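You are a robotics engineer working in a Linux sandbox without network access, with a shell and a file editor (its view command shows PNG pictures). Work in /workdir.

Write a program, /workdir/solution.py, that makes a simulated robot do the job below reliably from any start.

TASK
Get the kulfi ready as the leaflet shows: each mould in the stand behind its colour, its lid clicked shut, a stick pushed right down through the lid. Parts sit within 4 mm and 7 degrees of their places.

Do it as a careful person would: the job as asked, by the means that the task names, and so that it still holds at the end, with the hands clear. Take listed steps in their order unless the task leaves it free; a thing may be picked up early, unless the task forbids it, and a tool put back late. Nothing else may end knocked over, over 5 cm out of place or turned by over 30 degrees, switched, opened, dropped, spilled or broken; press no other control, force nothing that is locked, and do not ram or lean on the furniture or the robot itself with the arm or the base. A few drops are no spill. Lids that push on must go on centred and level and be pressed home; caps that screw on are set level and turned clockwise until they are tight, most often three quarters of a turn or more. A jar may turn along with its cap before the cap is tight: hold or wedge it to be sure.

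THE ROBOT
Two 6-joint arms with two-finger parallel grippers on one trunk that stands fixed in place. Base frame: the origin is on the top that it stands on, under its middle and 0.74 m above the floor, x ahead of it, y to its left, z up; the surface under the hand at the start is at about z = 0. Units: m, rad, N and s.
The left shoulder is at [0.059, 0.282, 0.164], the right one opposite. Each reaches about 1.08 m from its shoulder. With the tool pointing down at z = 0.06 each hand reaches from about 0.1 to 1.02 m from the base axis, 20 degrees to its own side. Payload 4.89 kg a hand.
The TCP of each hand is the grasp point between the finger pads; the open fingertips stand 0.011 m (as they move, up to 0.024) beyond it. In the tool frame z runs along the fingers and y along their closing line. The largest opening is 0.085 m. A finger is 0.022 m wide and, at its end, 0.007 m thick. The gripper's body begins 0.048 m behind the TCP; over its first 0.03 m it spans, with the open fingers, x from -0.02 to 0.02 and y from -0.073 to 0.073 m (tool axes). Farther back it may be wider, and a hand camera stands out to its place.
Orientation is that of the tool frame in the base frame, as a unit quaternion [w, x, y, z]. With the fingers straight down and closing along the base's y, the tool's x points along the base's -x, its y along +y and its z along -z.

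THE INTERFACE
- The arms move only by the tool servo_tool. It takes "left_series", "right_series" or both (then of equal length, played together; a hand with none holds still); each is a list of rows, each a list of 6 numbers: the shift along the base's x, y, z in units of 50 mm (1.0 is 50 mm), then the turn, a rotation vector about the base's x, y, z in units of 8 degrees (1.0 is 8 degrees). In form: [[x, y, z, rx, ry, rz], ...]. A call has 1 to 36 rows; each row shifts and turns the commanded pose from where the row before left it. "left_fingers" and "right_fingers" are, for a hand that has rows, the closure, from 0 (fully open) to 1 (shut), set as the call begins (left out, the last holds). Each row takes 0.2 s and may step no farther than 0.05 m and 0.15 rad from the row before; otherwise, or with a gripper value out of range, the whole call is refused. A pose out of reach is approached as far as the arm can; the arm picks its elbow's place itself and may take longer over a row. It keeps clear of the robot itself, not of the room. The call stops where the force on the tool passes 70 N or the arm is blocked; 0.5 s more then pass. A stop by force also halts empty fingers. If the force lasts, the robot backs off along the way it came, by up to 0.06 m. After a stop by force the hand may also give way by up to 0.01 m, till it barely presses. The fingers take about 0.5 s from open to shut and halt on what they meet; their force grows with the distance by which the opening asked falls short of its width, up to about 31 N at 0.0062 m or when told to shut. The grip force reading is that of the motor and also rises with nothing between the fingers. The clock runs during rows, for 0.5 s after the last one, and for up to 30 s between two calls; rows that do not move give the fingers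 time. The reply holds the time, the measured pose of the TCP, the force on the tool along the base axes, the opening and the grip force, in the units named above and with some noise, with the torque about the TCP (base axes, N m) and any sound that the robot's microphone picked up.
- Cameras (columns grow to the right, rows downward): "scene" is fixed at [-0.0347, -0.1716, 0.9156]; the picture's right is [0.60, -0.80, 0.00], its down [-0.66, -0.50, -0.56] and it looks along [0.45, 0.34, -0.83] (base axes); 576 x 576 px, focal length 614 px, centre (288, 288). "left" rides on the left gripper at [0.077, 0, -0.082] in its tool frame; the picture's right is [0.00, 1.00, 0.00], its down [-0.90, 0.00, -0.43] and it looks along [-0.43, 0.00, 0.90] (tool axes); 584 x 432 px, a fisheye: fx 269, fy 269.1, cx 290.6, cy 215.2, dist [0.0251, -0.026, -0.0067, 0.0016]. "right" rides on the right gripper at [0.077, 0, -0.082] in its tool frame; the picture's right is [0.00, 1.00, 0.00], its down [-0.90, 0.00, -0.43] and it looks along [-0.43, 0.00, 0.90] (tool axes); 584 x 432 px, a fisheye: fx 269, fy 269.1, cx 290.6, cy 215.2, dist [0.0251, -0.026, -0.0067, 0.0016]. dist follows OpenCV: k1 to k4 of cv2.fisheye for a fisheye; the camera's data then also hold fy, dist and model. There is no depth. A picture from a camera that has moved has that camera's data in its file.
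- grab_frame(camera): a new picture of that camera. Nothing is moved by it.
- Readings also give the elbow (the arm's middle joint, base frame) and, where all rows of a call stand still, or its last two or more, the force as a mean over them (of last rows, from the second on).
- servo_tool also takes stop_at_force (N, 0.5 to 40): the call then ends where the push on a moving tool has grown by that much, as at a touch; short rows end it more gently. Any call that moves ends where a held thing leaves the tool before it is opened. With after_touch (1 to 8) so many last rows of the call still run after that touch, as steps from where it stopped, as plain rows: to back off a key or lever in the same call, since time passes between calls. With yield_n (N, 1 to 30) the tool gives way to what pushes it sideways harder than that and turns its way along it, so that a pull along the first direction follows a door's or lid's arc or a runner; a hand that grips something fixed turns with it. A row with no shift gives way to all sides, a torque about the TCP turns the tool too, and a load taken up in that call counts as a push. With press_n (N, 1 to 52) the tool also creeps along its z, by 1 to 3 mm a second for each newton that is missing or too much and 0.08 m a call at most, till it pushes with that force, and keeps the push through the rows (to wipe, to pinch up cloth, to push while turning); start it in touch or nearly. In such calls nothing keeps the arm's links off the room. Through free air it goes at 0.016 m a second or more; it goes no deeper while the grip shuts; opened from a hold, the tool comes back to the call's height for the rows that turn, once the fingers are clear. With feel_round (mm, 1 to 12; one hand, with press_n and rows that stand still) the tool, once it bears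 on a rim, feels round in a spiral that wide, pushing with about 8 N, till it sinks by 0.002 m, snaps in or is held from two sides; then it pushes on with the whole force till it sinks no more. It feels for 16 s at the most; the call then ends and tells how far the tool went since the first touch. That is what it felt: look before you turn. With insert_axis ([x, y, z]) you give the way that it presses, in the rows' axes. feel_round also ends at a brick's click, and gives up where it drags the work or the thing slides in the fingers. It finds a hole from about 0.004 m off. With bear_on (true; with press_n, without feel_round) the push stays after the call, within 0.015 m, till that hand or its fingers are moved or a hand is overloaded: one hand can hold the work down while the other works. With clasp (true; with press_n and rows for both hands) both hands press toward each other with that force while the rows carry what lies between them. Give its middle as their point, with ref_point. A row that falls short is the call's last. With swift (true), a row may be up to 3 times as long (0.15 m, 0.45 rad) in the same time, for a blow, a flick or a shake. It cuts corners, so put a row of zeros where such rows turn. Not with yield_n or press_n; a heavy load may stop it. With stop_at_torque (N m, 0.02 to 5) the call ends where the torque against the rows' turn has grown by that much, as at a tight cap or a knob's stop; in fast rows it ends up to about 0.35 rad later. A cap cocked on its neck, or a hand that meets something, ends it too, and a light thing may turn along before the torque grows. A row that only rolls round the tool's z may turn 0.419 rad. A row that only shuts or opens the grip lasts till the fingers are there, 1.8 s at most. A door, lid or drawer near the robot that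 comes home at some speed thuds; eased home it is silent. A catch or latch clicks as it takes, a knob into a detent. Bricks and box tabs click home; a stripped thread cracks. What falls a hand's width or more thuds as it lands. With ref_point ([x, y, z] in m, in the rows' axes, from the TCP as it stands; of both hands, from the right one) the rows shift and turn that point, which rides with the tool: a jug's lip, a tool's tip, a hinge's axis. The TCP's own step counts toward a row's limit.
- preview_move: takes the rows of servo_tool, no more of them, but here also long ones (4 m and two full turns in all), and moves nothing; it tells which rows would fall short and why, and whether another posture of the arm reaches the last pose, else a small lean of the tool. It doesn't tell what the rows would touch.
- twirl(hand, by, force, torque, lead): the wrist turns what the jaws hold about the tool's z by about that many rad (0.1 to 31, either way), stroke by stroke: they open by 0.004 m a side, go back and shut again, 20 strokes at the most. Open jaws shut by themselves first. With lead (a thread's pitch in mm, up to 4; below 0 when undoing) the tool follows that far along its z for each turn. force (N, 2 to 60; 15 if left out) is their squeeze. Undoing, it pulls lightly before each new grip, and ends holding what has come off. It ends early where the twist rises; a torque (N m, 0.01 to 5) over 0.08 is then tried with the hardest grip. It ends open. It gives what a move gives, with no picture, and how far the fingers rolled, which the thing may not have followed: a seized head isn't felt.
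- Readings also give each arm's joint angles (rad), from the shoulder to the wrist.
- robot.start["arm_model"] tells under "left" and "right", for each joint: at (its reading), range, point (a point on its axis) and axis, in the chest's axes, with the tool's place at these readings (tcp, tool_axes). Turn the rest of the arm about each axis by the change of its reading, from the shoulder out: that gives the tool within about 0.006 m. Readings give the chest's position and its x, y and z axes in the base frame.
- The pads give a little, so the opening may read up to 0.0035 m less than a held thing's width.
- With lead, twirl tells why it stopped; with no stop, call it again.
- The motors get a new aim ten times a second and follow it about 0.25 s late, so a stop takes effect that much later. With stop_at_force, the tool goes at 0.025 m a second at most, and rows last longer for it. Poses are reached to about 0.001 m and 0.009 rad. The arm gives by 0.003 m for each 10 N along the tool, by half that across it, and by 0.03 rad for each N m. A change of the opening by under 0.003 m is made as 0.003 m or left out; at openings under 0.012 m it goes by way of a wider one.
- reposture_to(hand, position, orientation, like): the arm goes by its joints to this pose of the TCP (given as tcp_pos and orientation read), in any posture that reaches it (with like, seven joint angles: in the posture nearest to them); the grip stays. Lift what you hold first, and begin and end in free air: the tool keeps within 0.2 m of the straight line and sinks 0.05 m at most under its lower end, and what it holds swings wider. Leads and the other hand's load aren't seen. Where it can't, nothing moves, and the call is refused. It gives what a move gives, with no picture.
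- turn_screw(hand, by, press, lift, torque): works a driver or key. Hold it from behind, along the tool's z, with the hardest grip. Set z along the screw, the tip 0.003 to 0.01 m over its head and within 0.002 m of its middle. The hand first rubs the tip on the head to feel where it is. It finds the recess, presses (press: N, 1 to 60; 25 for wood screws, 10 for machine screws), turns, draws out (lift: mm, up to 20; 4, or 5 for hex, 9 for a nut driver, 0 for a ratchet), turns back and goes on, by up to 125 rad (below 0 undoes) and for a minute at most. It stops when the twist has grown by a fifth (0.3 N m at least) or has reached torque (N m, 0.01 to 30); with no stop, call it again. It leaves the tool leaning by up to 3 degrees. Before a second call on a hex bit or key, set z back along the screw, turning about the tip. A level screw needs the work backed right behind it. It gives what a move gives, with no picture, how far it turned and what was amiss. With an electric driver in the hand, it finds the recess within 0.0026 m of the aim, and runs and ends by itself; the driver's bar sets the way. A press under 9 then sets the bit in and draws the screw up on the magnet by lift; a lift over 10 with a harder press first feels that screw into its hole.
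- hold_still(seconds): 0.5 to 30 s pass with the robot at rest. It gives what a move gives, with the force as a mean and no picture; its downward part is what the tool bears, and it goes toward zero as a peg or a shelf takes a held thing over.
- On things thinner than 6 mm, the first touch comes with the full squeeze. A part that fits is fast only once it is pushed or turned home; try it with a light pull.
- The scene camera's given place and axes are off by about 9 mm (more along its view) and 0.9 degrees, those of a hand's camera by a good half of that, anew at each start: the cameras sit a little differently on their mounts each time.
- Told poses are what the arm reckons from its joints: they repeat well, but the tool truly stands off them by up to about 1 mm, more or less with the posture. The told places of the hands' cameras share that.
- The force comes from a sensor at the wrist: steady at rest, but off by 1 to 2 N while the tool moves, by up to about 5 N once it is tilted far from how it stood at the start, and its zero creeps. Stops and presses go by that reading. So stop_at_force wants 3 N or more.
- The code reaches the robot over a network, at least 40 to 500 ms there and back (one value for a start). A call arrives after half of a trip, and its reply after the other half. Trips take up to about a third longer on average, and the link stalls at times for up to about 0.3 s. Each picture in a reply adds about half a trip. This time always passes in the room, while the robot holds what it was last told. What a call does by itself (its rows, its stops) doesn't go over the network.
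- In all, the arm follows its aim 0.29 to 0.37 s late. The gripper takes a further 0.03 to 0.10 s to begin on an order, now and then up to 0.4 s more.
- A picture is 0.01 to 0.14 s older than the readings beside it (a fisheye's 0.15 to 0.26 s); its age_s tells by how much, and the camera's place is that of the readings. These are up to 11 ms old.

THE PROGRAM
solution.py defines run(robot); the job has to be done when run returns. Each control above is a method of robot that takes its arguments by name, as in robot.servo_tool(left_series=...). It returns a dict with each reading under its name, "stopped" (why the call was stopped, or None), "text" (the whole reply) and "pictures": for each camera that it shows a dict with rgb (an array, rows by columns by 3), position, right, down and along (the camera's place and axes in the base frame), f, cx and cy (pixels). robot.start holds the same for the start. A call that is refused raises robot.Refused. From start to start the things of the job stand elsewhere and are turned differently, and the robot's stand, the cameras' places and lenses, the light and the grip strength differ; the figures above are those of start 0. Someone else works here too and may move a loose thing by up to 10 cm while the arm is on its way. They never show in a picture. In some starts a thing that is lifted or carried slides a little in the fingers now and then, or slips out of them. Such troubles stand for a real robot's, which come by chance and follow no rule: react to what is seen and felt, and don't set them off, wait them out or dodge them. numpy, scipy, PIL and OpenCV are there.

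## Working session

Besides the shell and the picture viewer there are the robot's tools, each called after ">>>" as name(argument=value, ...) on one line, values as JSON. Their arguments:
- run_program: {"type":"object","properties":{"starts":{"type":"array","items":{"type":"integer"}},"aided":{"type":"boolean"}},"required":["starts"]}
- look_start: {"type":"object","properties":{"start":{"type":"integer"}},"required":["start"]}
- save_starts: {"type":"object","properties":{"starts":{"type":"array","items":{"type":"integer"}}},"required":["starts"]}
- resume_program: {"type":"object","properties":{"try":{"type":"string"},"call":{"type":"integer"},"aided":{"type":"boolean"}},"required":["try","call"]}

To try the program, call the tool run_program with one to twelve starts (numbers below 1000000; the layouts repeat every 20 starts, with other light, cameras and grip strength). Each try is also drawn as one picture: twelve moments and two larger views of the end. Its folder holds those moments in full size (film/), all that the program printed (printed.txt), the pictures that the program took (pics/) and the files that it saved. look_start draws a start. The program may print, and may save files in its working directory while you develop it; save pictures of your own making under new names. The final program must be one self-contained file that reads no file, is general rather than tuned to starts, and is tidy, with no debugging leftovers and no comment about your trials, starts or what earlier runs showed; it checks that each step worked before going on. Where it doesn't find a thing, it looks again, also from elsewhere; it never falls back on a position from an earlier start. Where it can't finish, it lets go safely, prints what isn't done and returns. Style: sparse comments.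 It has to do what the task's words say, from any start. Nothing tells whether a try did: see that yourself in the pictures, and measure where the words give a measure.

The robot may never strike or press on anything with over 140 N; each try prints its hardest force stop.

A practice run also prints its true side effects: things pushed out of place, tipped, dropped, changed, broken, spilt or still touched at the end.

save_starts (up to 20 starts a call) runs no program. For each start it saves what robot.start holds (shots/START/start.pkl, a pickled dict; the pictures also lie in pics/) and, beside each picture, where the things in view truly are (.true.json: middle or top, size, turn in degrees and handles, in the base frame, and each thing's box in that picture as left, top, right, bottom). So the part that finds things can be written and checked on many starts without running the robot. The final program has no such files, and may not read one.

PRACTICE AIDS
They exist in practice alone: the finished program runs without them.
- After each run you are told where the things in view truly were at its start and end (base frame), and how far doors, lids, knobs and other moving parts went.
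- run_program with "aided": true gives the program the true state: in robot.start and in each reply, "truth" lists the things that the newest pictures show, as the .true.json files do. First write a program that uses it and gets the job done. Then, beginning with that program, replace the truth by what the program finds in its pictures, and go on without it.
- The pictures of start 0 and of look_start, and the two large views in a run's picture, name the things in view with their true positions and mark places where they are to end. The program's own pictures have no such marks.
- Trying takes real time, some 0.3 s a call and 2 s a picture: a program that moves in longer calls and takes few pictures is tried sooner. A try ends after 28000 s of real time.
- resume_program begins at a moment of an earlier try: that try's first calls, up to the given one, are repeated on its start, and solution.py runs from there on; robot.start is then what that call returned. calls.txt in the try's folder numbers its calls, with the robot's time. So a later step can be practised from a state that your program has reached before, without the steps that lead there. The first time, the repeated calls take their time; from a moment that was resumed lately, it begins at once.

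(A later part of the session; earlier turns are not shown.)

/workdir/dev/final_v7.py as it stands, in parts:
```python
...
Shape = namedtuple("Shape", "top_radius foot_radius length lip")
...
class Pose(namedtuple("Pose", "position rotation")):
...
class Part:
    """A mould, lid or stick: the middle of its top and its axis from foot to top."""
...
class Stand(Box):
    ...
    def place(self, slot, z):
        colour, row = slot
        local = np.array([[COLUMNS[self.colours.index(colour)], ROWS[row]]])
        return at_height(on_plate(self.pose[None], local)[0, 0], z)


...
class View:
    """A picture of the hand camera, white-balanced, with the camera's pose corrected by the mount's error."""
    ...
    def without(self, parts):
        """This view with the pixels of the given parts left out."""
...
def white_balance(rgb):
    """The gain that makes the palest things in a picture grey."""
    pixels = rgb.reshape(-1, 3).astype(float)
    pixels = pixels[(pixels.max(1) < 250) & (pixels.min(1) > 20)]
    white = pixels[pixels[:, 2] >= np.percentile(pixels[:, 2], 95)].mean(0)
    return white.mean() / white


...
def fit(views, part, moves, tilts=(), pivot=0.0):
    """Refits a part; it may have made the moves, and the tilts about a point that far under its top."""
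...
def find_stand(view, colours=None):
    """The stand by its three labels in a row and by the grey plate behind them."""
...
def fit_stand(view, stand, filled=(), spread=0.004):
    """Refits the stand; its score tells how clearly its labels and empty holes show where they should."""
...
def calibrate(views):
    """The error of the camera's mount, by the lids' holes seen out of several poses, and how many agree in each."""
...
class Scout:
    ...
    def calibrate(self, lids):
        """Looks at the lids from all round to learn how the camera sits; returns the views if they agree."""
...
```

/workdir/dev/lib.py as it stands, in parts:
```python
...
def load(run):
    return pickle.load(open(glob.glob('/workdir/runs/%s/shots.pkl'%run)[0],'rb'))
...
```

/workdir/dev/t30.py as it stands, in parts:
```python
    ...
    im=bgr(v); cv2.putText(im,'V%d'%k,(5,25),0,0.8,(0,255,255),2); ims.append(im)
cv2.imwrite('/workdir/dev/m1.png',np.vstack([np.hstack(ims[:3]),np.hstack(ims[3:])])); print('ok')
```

>>> run_program(starts=[5000,5001,5004,5005,5006,5007,5009,5010,5031,5028,5023,5032])

```text
start 5000: the program ran to its end; ended at 844 s after 514 calls; force stops 0; side effects: none; picture: runs/042_start5000/film.png
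truly, at the start (base frame, m): kulfi stand middle [0.317, 0.206, 0.022], turned -100.0 degrees; green mould middle [0.398, 0.467, 0.046], turned -89.0 degrees; bamboo stick middle [0.427, 0.029, 0.064], turned -90.0 degrees; green mould middle [0.287, 0.541, 0.046], turned -89.0 degrees; bamboo stick middle [0.427, -0.007, 0.064], turned -90.0 degrees; orange mould middle [0.289, 0.389, 0.046], turned -89.0 degrees; bamboo stick middle [0.427, -0.043, 0.064], turned -90.0 degrees; orange mould middle [0.397, 0.543, 0.046], turned -89.0 degrees; bamboo stick middle [0.427, -0.079, 0.064], turned -90.0 degrees; pink mould middle [0.288, 0.465, 0.046], turned -89.0 degrees; bamboo stick middle [0.427, -0.115, 0.064], turned -90.0 degrees; pink mould middle [0.41, 0.388, 0.046], turned 38.0 degrees; bamboo stick middle [0.427, -0.151, 0.064], turned -90.0 degrees; mould lid middle [0.259, 0.019, 0.016], turned 90.0 degrees; mould lid middle [0.259, -0.061, 0.016], turned 90.0 degrees; mould lid middle [0.259, -0.141, 0.016], turned 90.0 degrees
truly, at the end (base frame, m): kulfi stand middle [0.317, 0.206, 0.022], turned -100.0 degrees; green mould middle [0.375, 0.273, 0.045], turned -97.0 degrees; bamboo stick middle [0.362, 0.199, 0.083], turned -36.0 degrees; green mould middle [0.304, 0.286, 0.045], turned -93.0 degrees; bamboo stick middle [0.29, 0.211, 0.083], turned -36.0 degrees; orange mould middle [0.29, 0.211, 0.045], turned -91.0 degrees; bamboo stick middle [0.375, 0.273, 0.083], turned -140.0 degrees; orange mould middle [0.361, 0.199, 0.045], turned -94.0 degrees; bamboo stick middle [0.304, 0.286, 0.083], turned -37.0 degrees; pink mould middle [0.277, 0.138, 0.045], turned -94.0 degrees; bamboo stick middle [0.348, 0.124, 0.083], turned -137.0 degrees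; pink mould middle [0.348, 0.124, 0.045], turned 34.0 degrees; bamboo stick middle [0.277, 0.138, 0.083], turned -96.0 degrees; mould lid middle [0.29, 0.211, 0.079], turned 77.0 degrees; mould lid middle [0.304, 0.286, 0.079], turned 100.0 degrees; mould lid middle [0.277, 0.138, 0.079], turned 100.0 degrees
setback: the orange isn't where it was
all six are ready

start 5001: the program ran to its end; ended at 814 s after 507 calls; force stops 0; side effects: none; picture: runs/042_start5001/film.png
truly, at the start (base frame, m): kulfi stand middle [0.345, 0.206, 0.022], turned -92.0 degrees; green mould middle [0.399, 0.485, 0.046], turned -82.0 degrees; bamboo stick middle [0.427, 0.029, 0.064], turned -90.0 degrees; green mould middle [0.279, 0.543, 0.046], turned -82.0 degrees; bamboo stick middle [0.427, -0.007, 0.064], turned -90.0 degrees; orange mould middle [0.302, 0.393, 0.046], turned -82.0 degrees; bamboo stick middle [0.427, -0.043, 0.064], turned -90.0 degrees; orange mould middle [0.388, 0.56, 0.046], turned -82.0 degrees; bamboo stick middle [0.427, -0.079, 0.064], turned -90.0 degrees; pink mould middle [0.29, 0.468, 0.046], turned -82.0 degrees; bamboo stick middle [0.427, -0.115, 0.064], turned -90.0 degrees; pink mould middle [0.41, 0.409, 0.046], turned -82.0 degrees; bamboo stick middle [0.427, -0.151, 0.064], turned -90.0 degrees; mould lid middle [0.259, 0.019, 0.016], turned 90.0 degrees; mould lid middle [0.259, -0.061, 0.016], turned 90.0 degrees; mould lid middle [0.259, -0.141, 0.016], turned 90.0 degrees
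truly, at the end (base frame, m): kulfi stand middle [0.345, 0.206, 0.022], turned -92.0 degrees; green mould middle [0.392, 0.28, 0.045], turned -78.0 degrees; bamboo stick middle [0.389, 0.203, 0.083], turned -146.0 degrees; green mould middle [0.321, 0.282, 0.045], turned -78.0 degrees; bamboo stick middle [0.318, 0.207, 0.083], turned -147.0 degrees; orange mould middle [0.389, 0.203, 0.045], turned -77.0 degrees; bamboo stick middle [0.393, 0.28, 0.083], turned -43.0 degrees; orange mould middle [0.317, 0.207, 0.045], turned -78.0 degrees; bamboo stick middle [0.321, 0.282, 0.083], turned -147.0 degrees; pink mould middle [0.315, 0.133, 0.045], turned -78.0 degrees; bamboo stick middle [0.385, 0.128, 0.083], turned -43.0 degrees; pink mould middle [0.385, 0.128, 0.045], turned -78.0 degrees; bamboo stick middle [0.315, 0.132, 0.083], turned -86.0 degrees; mould lid middle [0.317, 0.207, 0.079], turned 93.0 degrees; mould lid middle [0.321, 0.282, 0.079], turned 94.0 degrees; mould lid middle [0.315, 0.133, 0.079], turned 92.0 degrees
all six are ready

start 5004: the program ran to its end; ended at 785 s after 509 calls; force stops 0; side effects: none; picture: runs/042_start5004/film.png
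truly, at the start (base frame, m): kulfi stand middle [0.347, 0.2, 0.022], turned -81.0 degrees; green mould middle [0.396, 0.484, 0.046], turned -87.0 degrees; bamboo stick middle [0.427, 0.029, 0.064], turned -90.0 degrees; green mould middle [0.281, 0.553, 0.046], turned -87.0 degrees; bamboo stick middle [0.427, -0.007, 0.064], turned -90.0 degrees; orange mould middle [0.291, 0.402, 0.046], turned -87.0 degrees; bamboo stick middle [0.427, -0.043, 0.064], turned -90.0 degrees; orange mould middle [0.391, 0.56, 0.046], turned -87.0 degrees; bamboo stick middle [0.427, -0.079, 0.064], turned -90.0 degrees; pink mould middle [0.286, 0.477, 0.046], turned -87.0 degrees; bamboo stick middle [0.427, -0.115, 0.064], turned -90.0 degrees; pink mould middle [0.4, 0.408, 0.046], turned -87.0 degrees; bamboo stick middle [0.427, -0.151, 0.064], turned -90.0 degrees; mould lid middle [0.259, 0.019, 0.016], turned 90.0 degrees; mould lid middle [0.259, -0.061, 0.016], turned 90.0 degrees; mould lid middle [0.259, -0.141, 0.016], turned 90.0 degrees
truly, at the end (base frame, m): kulfi stand middle [0.347, 0.201, 0.022], turned -81.0 degrees; green mould middle [0.379, 0.282, 0.045], turned -80.0 degrees; bamboo stick middle [0.391, 0.207, 0.083], turned -41.0 degrees; green mould middle [0.308, 0.271, 0.045], turned -80.0 degrees; bamboo stick middle [0.32, 0.197, 0.083], turned -143.0 degrees; orange mould middle [0.39, 0.207, 0.045], turned -79.0 degrees; bamboo stick middle [0.379, 0.282, 0.083], turned -40.0 degrees; orange mould middle [0.32, 0.197, 0.045], turned -80.0 degrees; bamboo stick middle [0.309, 0.271, 0.083], turned -40.0 degrees; pink mould middle [0.331, 0.123, 0.045], turned -79.0 degrees; bamboo stick middle [0.403, 0.133, 0.083], turned -40.0 degrees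; pink mould middle [0.402, 0.133, 0.045], turned -81.0 degrees; bamboo stick middle [0.331, 0.123, 0.083], turned -80.0 degrees; mould lid middle [0.32, 0.197, 0.079], turned 80.0 degrees; mould lid middle [0.308, 0.271, 0.079], turned 81.0 degrees; mould lid middle [0.331, 0.123, 0.079], turned 82.0 degrees
all six are ready

start 5005: the program ran to its end; ended at 786 s after 540 calls; force stops 0; side effects: none; picture: runs/042_start5005/film.png
truly, at the start (base frame, m): kulfi stand middle [0.269, 0.163, 0.022], turned -89.0 degrees; green mould middle [0.343, 0.422, 0.046], turned -90.0 degrees; bamboo stick middle [0.377, -0.021, 0.064], turned -90.0 degrees; green mould middle [0.233, 0.498, 0.046], turned -90.0 degrees; bamboo stick middle [0.377, -0.057, 0.064], turned -90.0 degrees; orange mould middle [0.233, 0.346, 0.046], turned -90.0 degrees; bamboo stick middle [0.377, -0.093, 0.064], turned -90.0 degrees; orange mould middle [0.343, 0.498, 0.046], turned -90.0 degrees; bamboo stick middle [0.377, -0.129, 0.064], turned -90.0 degrees; pink mould middle [0.233, 0.422, 0.046], turned -90.0 degrees; bamboo stick middle [0.377, -0.165, 0.064], turned -90.0 degrees; pink mould middle [0.338, 0.333, 0.046], turned -160.0 degrees; bamboo stick middle [0.377, -0.201, 0.064], turned -90.0 degrees; mould lid middle [0.209, -0.031, 0.016], turned 90.0 degrees; mould lid middle [0.209, -0.111, 0.016], turned 90.0 degrees; mould lid middle [0.209, -0.191, 0.016], turned 90.0 degrees
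truly, at the end (base frame, m): kulfi stand middle [0.269, 0.163, 0.022], turned -89.0 degrees; green mould middle [0.312, 0.239, 0.045], turned -90.0 degrees; bamboo stick middle [0.313, 0.164, 0.083], turned -150.0 degrees; green mould middle [0.24, 0.239, 0.045], turned -90.0 degrees; bamboo stick middle [0.242, 0.163, 0.083], turned -151.0 degrees; orange mould middle [0.313, 0.164, 0.045], turned -91.0 degrees; bamboo stick middle [0.312, 0.239, 0.083], turned -150.0 degrees; orange mould middle [0.242, 0.163, 0.045], turned -90.0 degrees; bamboo stick middle [0.241, 0.239, 0.083], turned -150.0 degrees; pink mould middle [0.242, 0.089, 0.045], turned -91.0 degrees; bamboo stick middle [0.314, 0.088, 0.083], turned -150.0 degrees; pink mould middle [0.314, 0.089, 0.045], turned -6.0 degrees; bamboo stick middle [0.242, 0.088, 0.083], turned -90.0 degrees; mould lid middle [0.242, 0.163, 0.079], turned 90.0 degrees; mould lid middle [0.24, 0.239, 0.079], turned 120.0 degrees; mould lid middle [0.242, 0.089, 0.079], turned 90.0 degrees
setback: the pink isn't where it was
all six are ready

start 5006: the program ran to its end; ended at 651 s after 540 calls; force stops 0; side effects: none; picture: runs/042_start5006/film.png
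truly, at the start (base frame, m): kulfi stand middle [0.273, 0.211, 0.022], turned -95.0 degrees; green mould middle [0.36, 0.473, 0.046], turned -91.0 degrees; bamboo stick middle [0.365, 0.042, 0.064], turned -85.0 degrees; green mould middle [0.252, 0.551, 0.046], turned -91.0 degrees; bamboo stick middle [0.369, 0.006, 0.064], turned -85.0 degrees; orange mould middle [0.248, 0.399, 0.046], turned -91.0 degrees; bamboo stick middle [0.372, -0.03, 0.064], turned -85.0 degrees; orange mould middle [0.362, 0.549, 0.046], turned -91.0 degrees; bamboo stick middle [0.375, -0.066, 0.064], turned -85.0 degrees; pink mould middle [0.25, 0.475, 0.046], turned -91.0 degrees; bamboo stick middle [0.378, -0.102, 0.064], turned -85.0 degrees; pink mould middle [0.358, 0.397, 0.046], turned -91.0 degrees; bamboo stick middle [0.381, -0.138, 0.064], turned -85.0 degrees; mould lid middle [0.199, 0.017, 0.016], turned 95.0 degrees; mould lid middle [0.206, -0.063, 0.016], turned 95.0 degrees; mould lid middle [0.213, -0.143, 0.016], turned 95.0 degrees
truly, at the end (base frame, m): kulfi stand middle [0.273, 0.211, 0.022], turned -95.0 degrees; green mould middle [0.325, 0.281, 0.045], turned -84.0 degrees; bamboo stick middle [0.318, 0.206, 0.083], turned -40.0 degrees; green mould middle [0.253, 0.288, 0.045], turned -85.0 degrees; bamboo stick middle [0.245, 0.213, 0.083], turned -38.0 degrees; orange mould middle [0.318, 0.206, 0.045], turned -85.0 degrees; bamboo stick middle [0.326, 0.282, 0.083], turned -38.0 degrees; orange mould middle [0.245, 0.213, 0.045], turned -84.0 degrees; bamboo stick middle [0.254, 0.288, 0.083], turned -37.0 degrees; pink mould middle [0.239, 0.139, 0.045], turned -100.0 degrees; bamboo stick middle [0.312, 0.131, 0.083], turned -39.0 degrees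; pink mould middle [0.311, 0.131, 0.045], turned -85.0 degrees; bamboo stick middle [0.239, 0.138, 0.083], turned -79.0 degrees; mould lid middle [0.245, 0.213, 0.079], turned 104.0 degrees; mould lid middle [0.253, 0.288, 0.079], turned 116.0 degrees; mould lid middle [0.239, 0.139, 0.079], turned 104.0 degrees
all six are ready

start 5007: the program ran to its end; ended at 751 s after 516 calls; force stops 0; side effects: none; picture: runs/042_start5007/film.png
truly, at the start (base frame, m): kulfi stand middle [0.358, 0.094, 0.022], turned 5.0 degrees; green mould middle [0.395, 0.37, 0.046], turned -85.0 degrees; bamboo stick middle [0.427, -0.071, 0.064], turned -90.0 degrees; green mould middle [0.278, 0.435, 0.046], turned -85.0 degrees; bamboo stick middle [0.427, -0.107, 0.064], turned -90.0 degrees; orange mould middle [0.293, 0.284, 0.046], turned -85.0 degrees; bamboo stick middle [0.427, -0.143, 0.064], turned -90.0 degrees; orange mould middle [0.385, 0.458, 0.046], turned -130.0 degrees; bamboo stick middle [0.427, -0.179, 0.064], turned -90.0 degrees; pink mould middle [0.285, 0.36, 0.046], turned -85.0 degrees; bamboo stick middle [0.427, -0.215, 0.064], turned -90.0 degrees; pink mould middle [0.402, 0.294, 0.046], turned -85.0 degrees; bamboo stick middle [0.427, -0.251, 0.064], turned -90.0 degrees; mould lid middle [0.259, -0.081, 0.016], turned 90.0 degrees; mould lid middle [0.259, -0.161, 0.016], turned 90.0 degrees; mould lid middle [0.259, -0.241, 0.016], turned 90.0 degrees
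truly, at the end (base frame, m): kulfi stand middle [0.358, 0.094, 0.022], turned 5.0 degrees; green mould middle [0.279, 0.131, 0.045], turned -89.0 degrees; bamboo stick middle [0.355, 0.137, 0.083], turned -35.0 degrees; green mould middle [0.287, 0.059, 0.045], turned -90.0 degrees; bamboo stick middle [0.362, 0.066, 0.083], turned -139.0 degrees; orange mould middle [0.355, 0.137, 0.045], turned -89.0 degrees; bamboo stick middle [0.279, 0.131, 0.083], turned -35.0 degrees; orange mould middle [0.362, 0.066, 0.045], turned -134.0 degrees; bamboo stick middle [0.287, 0.059, 0.083], turned -35.0 degrees; pink mould middle [0.436, 0.071, 0.045], turned -89.0 degrees; bamboo stick middle [0.431, 0.143, 0.083], turned -139.0 degrees; pink mould middle [0.43, 0.143, 0.045], turned -89.0 degrees; bamboo stick middle [0.437, 0.071, 0.083], turned -97.0 degrees; mould lid middle [0.362, 0.066, 0.079], turned 56.0 degrees; mould lid middle [0.287, 0.059, 0.079], turned 55.0 degrees; mould lid middle [0.436, 0.071, 0.079], turned 56.0 degrees
all six are ready

start 5009: the program ran to its end; ended at 713 s after 508 calls; force stops 0; side effects: none; picture: runs/042_start5009/film.png
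truly, at the start (base frame, m): kulfi stand middle [0.334, 0.193, 0.022], turned -86.0 degrees; green mould middle [0.401, 0.461, 0.046], turned -89.0 degrees; bamboo stick middle [0.427, 0.029, 0.064], turned -90.0 degrees; green mould middle [0.303, 0.545, 0.046], turned 165.0 degrees; bamboo stick middle [0.427, -0.007, 0.064], turned -90.0 degrees; orange mould middle [0.299, 0.401, 0.046], turned 129.0 degrees; bamboo stick middle [0.427, -0.043, 0.064], turned -90.0 degrees; orange mould middle [0.4, 0.537, 0.046], turned -89.0 degrees; bamboo stick middle [0.427, -0.079, 0.064], turned -90.0 degrees; pink mould middle [0.295, 0.478, 0.046], turned -178.0 degrees; bamboo stick middle [0.427, -0.115, 0.064], turned -90.0 degrees; pink mould middle [0.402, 0.385, 0.046], turned -89.0 degrees; bamboo stick middle [0.427, -0.151, 0.064], turned -90.0 degrees; mould lid middle [0.259, 0.019, 0.016], turned 90.0 degrees; mould lid middle [0.259, -0.061, 0.016], turned 90.0 degrees; mould lid middle [0.259, -0.141, 0.016], turned 90.0 degrees
truly, at the end (base frame, m): kulfi stand middle [0.334, 0.193, 0.022], turned -86.0 degrees; green mould middle [0.374, 0.271, 0.045], turned -97.0 degrees; bamboo stick middle [0.378, 0.195, 0.083], turned -64.0 degrees; green mould middle [0.302, 0.267, 0.045], turned 130.0 degrees; bamboo stick middle [0.307, 0.191, 0.083], turned -35.0 degrees; orange mould middle [0.378, 0.195, 0.045], turned 125.0 degrees; bamboo stick middle [0.374, 0.271, 0.083], turned -57.0 degrees; orange mould middle [0.307, 0.191, 0.045], turned -94.0 degrees; bamboo stick middle [0.303, 0.267, 0.083], turned -35.0 degrees; pink mould middle [0.31, 0.117, 0.045], turned 178.0 degrees; bamboo stick middle [0.383, 0.12, 0.083], turned -35.0 degrees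; pink mould middle [0.383, 0.121, 0.045], turned -93.0 degrees; bamboo stick middle [0.311, 0.117, 0.083], turned -95.0 degrees; mould lid middle [0.307, 0.191, 0.079], turned 56.0 degrees; mould lid middle [0.302, 0.267, 0.079], turned 76.0 degrees; mould lid middle [0.31, 0.117, 0.079], turned 86.0 degrees
all six are ready

start 5010: the program ran to its end; ended at 705 s after 514 calls; force stops 0; side effects: none; picture: runs/042_start5010/film.png
truly, at the start (base frame, m): kulfi stand middle [0.323, 0.199, 0.022], turned -82.0 degrees; green mould middle [0.388, 0.463, 0.046], turned -94.0 degrees; bamboo stick middle [0.427, 0.029, 0.064], turned -90.0 degrees; green mould middle [0.284, 0.548, 0.046], turned -94.0 degrees; bamboo stick middle [0.427, -0.007, 0.064], turned -90.0 degrees; orange mould middle [0.272, 0.396, 0.046], turned -94.0 degrees; bamboo stick middle [0.427, -0.043, 0.064], turned -90.0 degrees; orange mould middle [0.394, 0.539, 0.046], turned -94.0 degrees; bamboo stick middle [0.427, -0.079, 0.064], turned -90.0 degrees; pink mould middle [0.278, 0.472, 0.046], turned -94.0 degrees; bamboo stick middle [0.427, -0.115, 0.064], turned -90.0 degrees; pink mould middle [0.382, 0.388, 0.046], turned -94.0 degrees; bamboo stick middle [0.427, -0.151, 0.064], turned -90.0 degrees; mould lid middle [0.259, 0.019, 0.016], turned 90.0 degrees; mould lid middle [0.259, -0.061, 0.016], turned 90.0 degrees; mould lid middle [0.259, -0.141, 0.016], turned 90.0 degrees
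truly, at the end (base frame, m): kulfi stand middle [0.323, 0.199, 0.022], turned -82.0 degrees; green mould middle [0.357, 0.28, 0.045], turned -88.0 degrees; bamboo stick middle [0.367, 0.205, 0.083], turned -41.0 degrees; green mould middle [0.286, 0.27, 0.045], turned -87.0 degrees; bamboo stick middle [0.297, 0.194, 0.083], turned -19.0 degrees; orange mould middle [0.367, 0.205, 0.045], turned -87.0 degrees; bamboo stick middle [0.358, 0.28, 0.083], turned -41.0 degrees; orange mould middle [0.296, 0.195, 0.045], turned -87.0 degrees; bamboo stick middle [0.286, 0.27, 0.083], turned -139.0 degrees; pink mould middle [0.306, 0.12, 0.045], turned -87.0 degrees; bamboo stick middle [0.377, 0.13, 0.083], turned -41.0 degrees; pink mould middle [0.377, 0.131, 0.045], turned -87.0 degrees; bamboo stick middle [0.306, 0.12, 0.083], turned -79.0 degrees; mould lid middle [0.296, 0.195, 0.079], turned 68.0 degrees; mould lid middle [0.286, 0.27, 0.079], turned 86.0 degrees; mould lid middle [0.306, 0.12, 0.079], turned 84.0 degrees
all six are ready

start 5031: the program ran to its end; ended at 711 s after 500 calls; force stops 0; side effects: none; picture: runs/042_start5031/film.png
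truly, at the start (base frame, m): kulfi stand middle [0.335, 0.209, 0.022], turned -99.0 degrees; green mould middle [0.397, 0.467, 0.046], turned -90.0 degrees; bamboo stick middle [0.427, 0.029, 0.064], turned -90.0 degrees; green mould middle [0.287, 0.543, 0.046], turned -90.0 degrees; bamboo stick middle [0.427, -0.007, 0.064], turned -90.0 degrees; orange mould middle [0.287, 0.391, 0.046], turned -90.0 degrees; bamboo stick middle [0.427, -0.043, 0.064], turned -90.0 degrees; orange mould middle [0.396, 0.557, 0.046], turned 72.0 degrees; bamboo stick middle [0.427, -0.079, 0.064], turned -90.0 degrees; pink mould middle [0.287, 0.467, 0.046], turned -90.0 degrees; bamboo stick middle [0.427, -0.115, 0.064], turned -90.0 degrees; pink mould middle [0.388, 0.396, 0.046], turned 13.0 degrees; bamboo stick middle [0.427, -0.151, 0.064], turned -90.0 degrees; mould lid middle [0.259, 0.019, 0.016], turned 90.0 degrees; mould lid middle [0.259, -0.061, 0.016], turned 90.0 degrees; mould lid middle [0.259, -0.141, 0.016], turned 90.0 degrees
truly, at the end (base frame, m): kulfi stand middle [0.335, 0.209, 0.022], turned -99.0 degrees; green mould middle [0.39, 0.277, 0.045], turned -114.0 degrees; bamboo stick middle [0.379, 0.203, 0.083], turned -55.0 degrees; green mould middle [0.32, 0.288, 0.045], turned -99.0 degrees; bamboo stick middle [0.306, 0.213, 0.083], turned -131.0 degrees; orange mould middle [0.379, 0.203, 0.045], turned -96.0 degrees; bamboo stick middle [0.39, 0.277, 0.083], turned -138.0 degrees; orange mould middle [0.307, 0.214, 0.045], turned 66.0 degrees; bamboo stick middle [0.32, 0.288, 0.083], turned -140.0 degrees; pink mould middle [0.296, 0.14, 0.045], turned -96.0 degrees; bamboo stick middle [0.367, 0.129, 0.083], turned -140.0 degrees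; pink mould middle [0.368, 0.129, 0.045], turned 6.0 degrees; bamboo stick middle [0.297, 0.14, 0.083], turned -100.0 degrees; mould lid middle [0.307, 0.214, 0.079], turned 83.0 degrees; mould lid middle [0.32, 0.288, 0.079], turned 98.0 degrees; mould lid middle [0.296, 0.14, 0.079], turned 98.0 degrees
all six are ready

start 5028: the program ran to its end; ended at 683 s after 538 calls; force stops 0; side effects: none; picture: runs/042_start5028/film.png
truly, at the start (base frame, m): kulfi stand middle [0.297, 0.175, 0.022], turned 165.0 degrees; green mould middle [0.341, 0.446, 0.046], turned -83.0 degrees; bamboo stick middle [0.377, -0.021, 0.064], turned -90.0 degrees; green mould middle [0.223, 0.509, 0.046], turned -83.0 degrees; bamboo stick middle [0.377, -0.057, 0.064], turned -90.0 degrees; orange mould middle [0.244, 0.345, 0.046], turned 171.0 degrees; bamboo stick middle [0.377, -0.093, 0.064], turned -90.0 degrees; orange mould middle [0.347, 0.523, 0.046], turned 152.0 degrees; bamboo stick middle [0.377, -0.129, 0.064], turned -90.0 degrees; pink mould middle [0.232, 0.433, 0.046], turned -83.0 degrees; bamboo stick middle [0.377, -0.165, 0.064], turned -90.0 degrees; pink mould middle [0.356, 0.358, 0.046], turned 36.0 degrees; bamboo stick middle [0.377, -0.201, 0.064], turned -90.0 degrees; mould lid middle [0.209, -0.031, 0.016], turned 90.0 degrees; mould lid middle [0.209, -0.111, 0.016], turned 90.0 degrees; mould lid middle [0.209, -0.191, 0.016], turned 90.0 degrees
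truly, at the end (base frame, m): kulfi stand middle [0.297, 0.175, 0.022], turned 165.0 degrees; green mould middle [0.359, 0.114, 0.045], turned -84.0 degrees; bamboo stick middle [0.288, 0.133, 0.083], turned -30.0 degrees; green mould middle [0.377, 0.184, 0.045], turned -83.0 degrees; bamboo stick middle [0.306, 0.203, 0.083], turned -31.0 degrees; orange mould middle [0.287, 0.133, 0.045], turned -160.0 degrees; bamboo stick middle [0.359, 0.114, 0.083], turned -45.0 degrees; orange mould middle [0.305, 0.203, 0.045], turned 151.0 degrees; bamboo stick middle [0.378, 0.184, 0.083], turned -30.0 degrees; bamboo stick middle [0.215, 0.15, 0.083], turned -45.0 degrees; pink mould middle [0.214, 0.151, 0.045], turned 37.0 degrees; bamboo stick middle [0.232, 0.221, 0.083], turned -90.0 degrees; mould lid middle [0.305, 0.203, 0.079], turned 104.0 degrees; mould lid middle [0.377, 0.184, 0.079], turned 105.0 degrees; mould lid middle [0.231, 0.222, 0.079], turned 105.0 degrees; mould lid middle [0.287, 0.133, 0.079], turned 90.0 degrees
all six are ready

start 5023: the program ran to its end; ended at 675 s after 607 calls; force stops 0; side effects: none; picture: runs/042_start5023/film.png
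truly, at the start (base frame, m): kulfi stand middle [0.223, 0.162, 0.022], turned -93.0 degrees; green mould middle [0.312, 0.435, 0.046], turned -89.0 degrees; bamboo stick middle [0.327, -0.021, 0.064], turned -90.0 degrees; green mould middle [0.201, 0.51, 0.046], turned -89.0 degrees; bamboo stick middle [0.327, -0.057, 0.064], turned -90.0 degrees; orange mould middle [0.203, 0.358, 0.046], turned -89.0 degrees; bamboo stick middle [0.327, -0.093, 0.064], turned -90.0 degrees; orange mould middle [0.311, 0.511, 0.046], turned -89.0 degrees; bamboo stick middle [0.327, -0.129, 0.064], turned -90.0 degrees; pink mould middle [0.202, 0.434, 0.046], turned -89.0 degrees; bamboo stick middle [0.327, -0.165, 0.064], turned -90.0 degrees; pink mould middle [0.313, 0.359, 0.046], turned -89.0 degrees; bamboo stick middle [0.327, -0.201, 0.064], turned -90.0 degrees; mould lid middle [0.159, -0.031, 0.016], turned 90.0 degrees; mould lid middle [0.159, -0.111, 0.016], turned 90.0 degrees; mould lid middle [0.159, -0.191, 0.016], turned 90.0 degrees
truly, at the end (base frame, m): kulfi stand middle [0.223, 0.162, 0.022], turned -93.0 degrees; green mould middle [0.271, 0.234, 0.045], turned -86.0 degrees; bamboo stick middle [0.267, 0.158, 0.083], turned -146.0 degrees; green mould middle [0.2, 0.238, 0.045], turned -86.0 degrees; bamboo stick middle [0.195, 0.162, 0.083], turned -146.0 degrees; orange mould middle [0.268, 0.158, 0.045], turned -82.0 degrees; bamboo stick middle [0.271, 0.234, 0.083], turned -146.0 degrees; orange mould middle [0.196, 0.163, 0.045], turned -83.0 degrees; bamboo stick middle [0.199, 0.238, 0.083], turned -43.0 degrees; pink mould middle [0.191, 0.088, 0.045], turned -99.0 degrees; bamboo stick middle [0.263, 0.083, 0.083], turned -42.0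 degrees; pink mould middle [0.262, 0.083, 0.045], turned -86.0 degrees; bamboo stick middle [0.191, 0.087, 0.083], turned -87.0 degrees; mould lid middle [0.196, 0.163, 0.079], turned 98.0 degrees; mould lid middle [0.2, 0.238, 0.079], turned 94.0 degrees; mould lid middle [0.191, 0.088, 0.079], turned 94.0 degrees
all six are ready

start 5032: the program ran to its end; ended at 739 s after 526 calls; force stops 0; side effects: none; picture: runs/042_start5032/film.png
truly, at the start (base frame, m): kulfi stand middle [0.257, 0.201, 0.022], turned -92.0 degrees; green mould middle [0.346, 0.468, 0.046], turned -83.0 degrees; bamboo stick middle [0.377, 0.029, 0.064], turned -90.0 degrees; green mould middle [0.228, 0.53, 0.046], turned -83.0 degrees; bamboo stick middle [0.377, -0.007, 0.064], turned -90.0 degrees; orange mould middle [0.246, 0.379, 0.046], turned -83.0 degrees; bamboo stick middle [0.377, -0.043, 0.064], turned -90.0 degrees; orange mould middle [0.337, 0.543, 0.046], turned -83.0 degrees; bamboo stick middle [0.377, -0.079, 0.064], turned -90.0 degrees; pink mould middle [0.237, 0.455, 0.046], turned -83.0 degrees; bamboo stick middle [0.377, -0.115, 0.064], turned -90.0 degrees; pink mould middle [0.355, 0.392, 0.046], turned -83.0 degrees; bamboo stick middle [0.377, -0.151, 0.064], turned -90.0 degrees; mould lid middle [0.209, 0.019, 0.016], turned 90.0 degrees; mould lid middle [0.209, -0.061, 0.016], turned 90.0 degrees; mould lid middle [0.209, -0.141, 0.016], turned 90.0 degrees
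truly, at the end (base frame, m): kulfi stand middle [0.257, 0.201, 0.022], turned -92.0 degrees; green mould middle [0.304, 0.275, 0.045], turned -80.0 degrees; bamboo stick middle [0.301, 0.199, 0.083], turned -149.0 degrees; green mould middle [0.233, 0.276, 0.045], turned -110.0 degrees; bamboo stick middle [0.23, 0.201, 0.083], turned -147.0 degrees; orange mould middle [0.301, 0.199, 0.045], turned -81.0 degrees; bamboo stick middle [0.304, 0.274, 0.083], turned -146.0 degrees; orange mould middle [0.23, 0.202, 0.045], turned -81.0 degrees; bamboo stick middle [0.234, 0.277, 0.083], turned -147.0 degrees; pink mould middle [0.227, 0.127, 0.045], turned -80.0 degrees; bamboo stick middle [0.298, 0.125, 0.083], turned -43.0 degrees; pink mould middle [0.298, 0.125, 0.045], turned -81.0 degrees; bamboo stick middle [0.228, 0.127, 0.083], turned -87.0 degrees; mould lid middle [0.23, 0.202, 0.079], turned 92.0 degrees; mould lid middle [0.233, 0.276, 0.079], turned 92.0 degrees; mould lid middle [0.227, 0.127, 0.079], turned 92.0 degrees
all six are ready
```

```bash
cd /workdir && cat > dev/t40.py <<'E'
import sys,glob,json,cv2,numpy as np
sys.path.insert(0,'/workdir/dev')
import final_v7 as s
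from multiprocessing import Pool
CAM=np.array([[0,1,0],[-0.9,0,-0.43],[-0.43,0,0.9]]).T
def view(f,mount,gain,gap):
    j=json.load(open(f[:-3]+'json')); p={k:(np.array(v) if isinstance(v,list) else v) for k,v in j.items()}
    p['rgb']=cv2.imread(f)[...,::-1].copy()
    A=np.array([p[k] for k in('right','down','along')]).T
    R=s.Rotation.from_matrix(A@np.linalg.inv(CAM)).as_matrix()
    return s.View(p,mount,gain,s.Pose(p['position']-R@s.CAMERA,R),gap)
def one(d):
    fs=sorted(glob.glob(d+'/pics/*_left.png'),key=lambda f:int(f.split('/')[-1].split('_')[0]))
    gain=s.white_balance(cv2.imread(fs[1])[...,::-1])
    mount,sup=s.calibrate([view(f,np.zeros(6),gain,0.085) for f in fs[2:8]])
    ov=view(fs[1],mount,gain,0.085); st=s.fit_stand(ov,s.find_stand(ov))
    vs=[view(f,mount,gain,0.0) for f in fs[-3:]]
    zs=[]
    for slot in s.SLOTS:
        stick=s.Part('stick',st.place(slot,0.138),shape=s.Shape(0.003,0.003,0.05,0))
        lid=s.Part('outline',st.place(slot,0.085),shape=s.LID)
        lid=s.fit([v.without([stick]) for v in vs],lid,np.eye(3)*0.002)
        zs.append('%.1f'%(lid.top[2]*1e3))
    return d[-4:],zs
if __name__=='__main__':
    with Pool(4) as p:
        for r in p.imap(one,sorted(glob.glob('runs/04[02]_start*'))): print(r[0],' '.join(r[1]))
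E
OMP_NUM_THREADS=1 python3 dev/t40.py
python3 - <<'E'
import glob,cv2,numpy as np
tiles=[]
for d in sorted(glob.glob('/workdir/runs/042_start*')):
    im=cv2.imread(sorted(glob.glob(d+'/film/11_*.png'))[0])
    h,w=im.shape[:2]
    im=cv2.resize(im[int(h*.15):int(h*.85),int(w*.27):int(w*.8)],(440,440),interpolation=cv2.INTER_CUBIC)
    cv2.putText(im,d[-4:],(5,20),0,0.7,(0,255,255),2)
    tiles.append(im)
cv2.imwrite('/workdir/dev/m1.png',np.vstack([np.hstack(tiles[i:i+4]) for i in range(0,12,4)]))
print('ok')
E
```

```text
4002 84.6 84.4 84.8 84.5 84.5 84.5
4003 85.0 85.2 84.8 85.3 85.6 85.0
4008 84.7 83.9 83.6 85.3 83.6 83.9
4011 84.1 84.0 84.1 83.9 84.2 84.0
4012 85.0 85.2 85.5 84.4 85.7 85.0
4013 84.4 84.0 84.4 83.5 84.5 84.9
4014 83.9 84.8 85.1 85.6 84.7 84.0
4015 84.9 85.3 85.3 84.7 85.0 85.2
4016 85.2 84.9 85.3 84.8 84.8 85.0
4017 85.1 84.4 84.9 83.9 85.3 84.9
4018 83.8 84.0 84.1 84.1 84.6 84.3
4019 84.4 85.1 85.3 85.5 85.0 85.3
5000 84.4 84.3 84.6 84.3 84.1 83.7
5001 84.4 85.6 84.8 84.6 85.3 85.0
5004 84.5 84.9 84.9 85.5 85.0 84.8
5005 84.8 84.4 85.2 84.3 84.4 84.8
5006 83.8 83.9 84.1 84.4 85.1 84.3
5007 84.2 84.4 84.5 84.7 84.5 85.1
5009 84.7 84.9 84.7 84.7 84.8 85.0
5010 84.6 85.1 83.9 85.7 84.8 84.5
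5023 83.6 84.8 84.6 84.2 85.4 85.0
5028 85.5 84.7 84.6 84.4 84.5 84.0
5031 84.2 84.1 83.7 83.6 83.9 83.5
5032 84.1 85.3 84.7 85.4 85.2 85.8
ok
```

View /workdir/dev/m1.png

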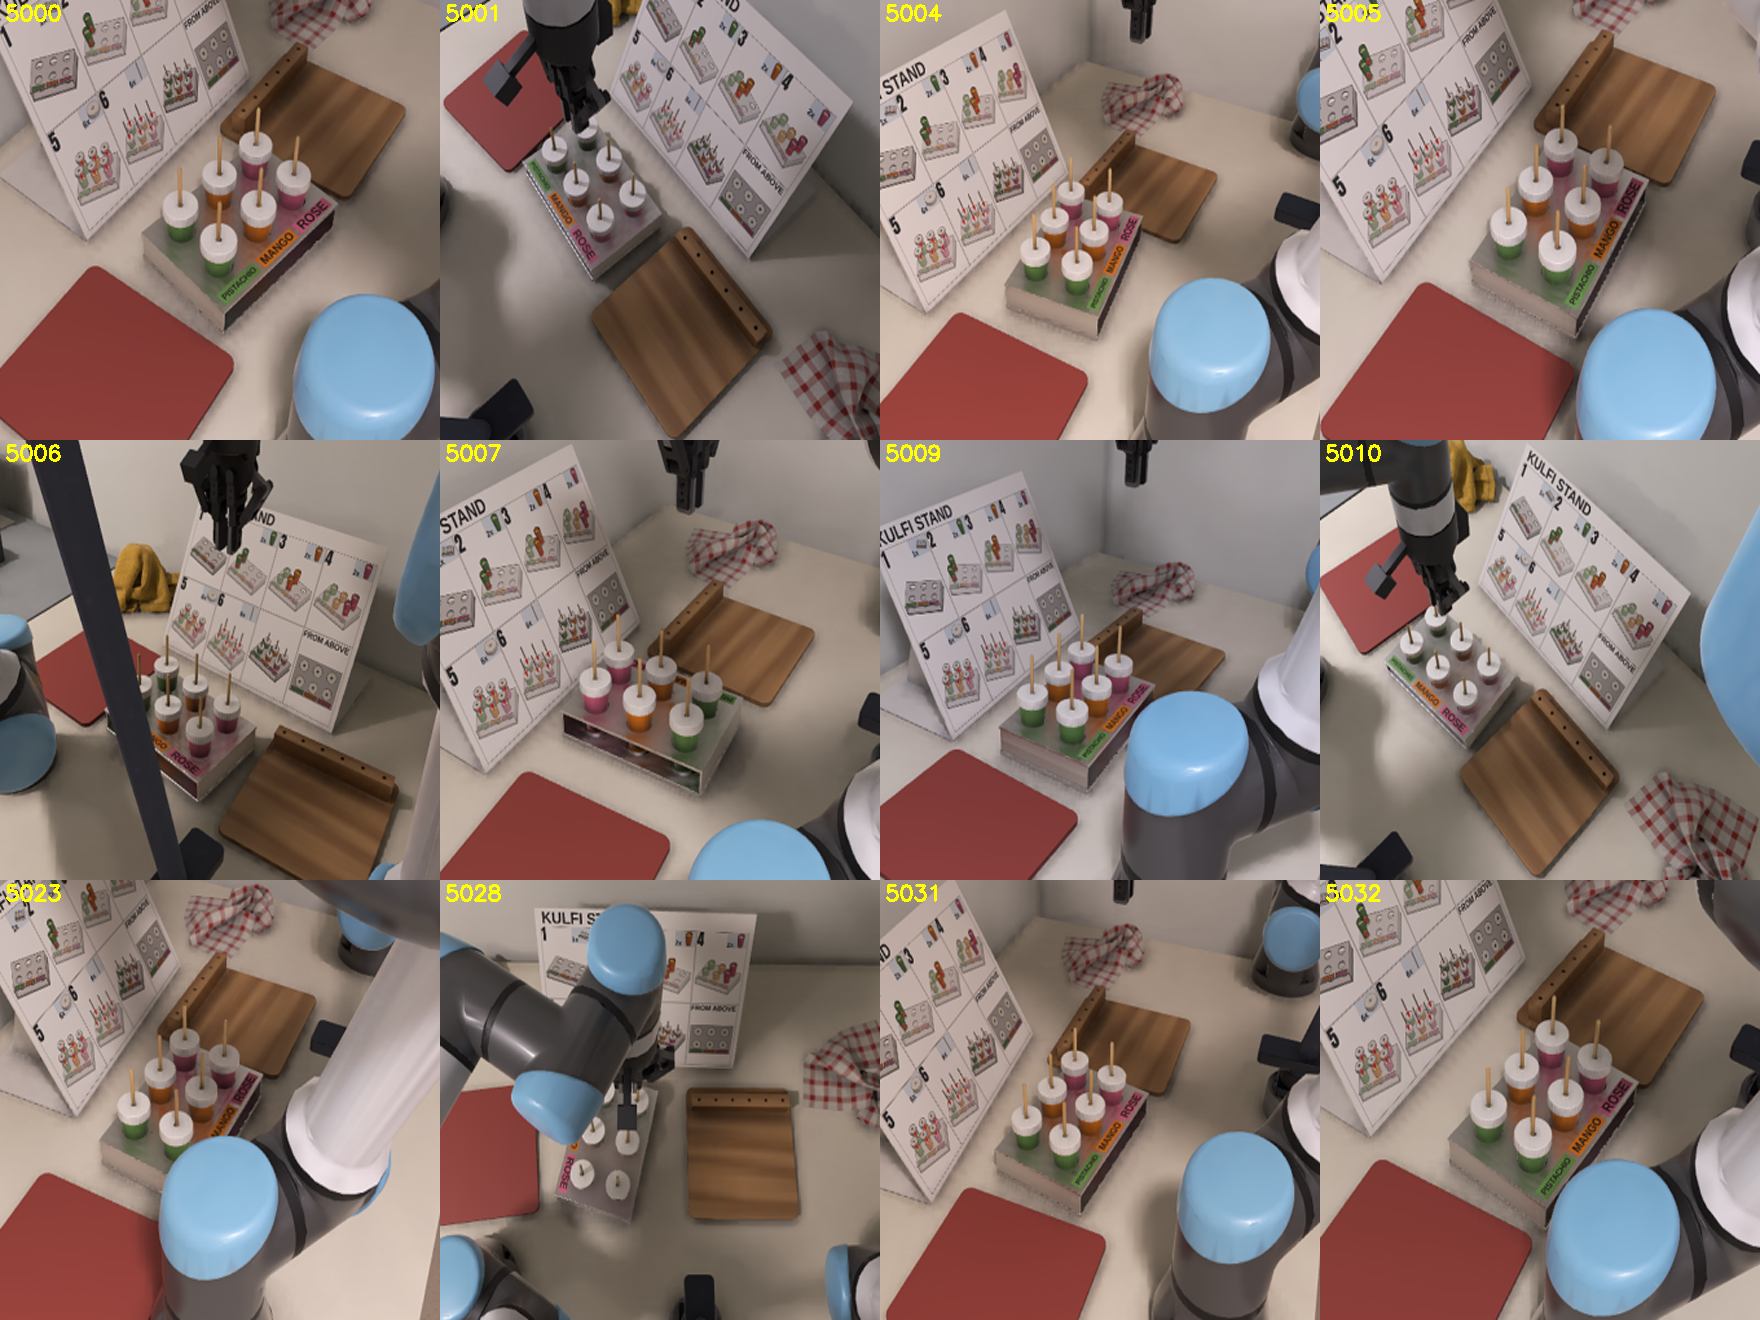

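```bash
cd /workdir && cmp solution.py dev/final_v7.py && cmp solution.py runs/042_start5032/solution.py && echo "solution.py is the tested file" && grep -h setback runs/04[02]_start*/printed.txt | sort | uniq -c && grep -n "#" solution.py
```

```text
solution.py is the tested file
      1 setback: stopped in row 13 (left hand): the held thing left the tool; the commanded pose is now the measured one
      1 setback: stopped in row 5 (left hand): the held thing left the tool; the commanded pose is now the measured one
      1 setback: stopped in row 6 (left hand): the held thing left the tool; the commanded pose is now the measured one
      2 setback: the lid isn't where it was
      2 setback: the orange isn't where it was
      1 setback: the pink isn't where it was
20:# how far from its top a part is gripped, how far from the fingertips, and how high they stay over the floor
250:# ---------------------------------------------------------------- pictures
339:# hue's middle, its full and outer half-width, the saturations at which it starts and fully counts, its drift in glare
520:# ---------------------------------------------------------------- the stand
594:# ---------------------------------------------------------------- lids, moulds and sticks
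819:# ---------------------------------------------------------------- the arm
926:# ---------------------------------------------------------------- what stands where, and ways past it
1160:# ---------------------------------------------------------------- moving and looking
1352:# ---------------------------------------------------------------- picking up and putting down
1505:# ---------------------------------------------------------------- the job
1664:        # a touch beside the hole tells just how far the stick stands out of the fingers
```

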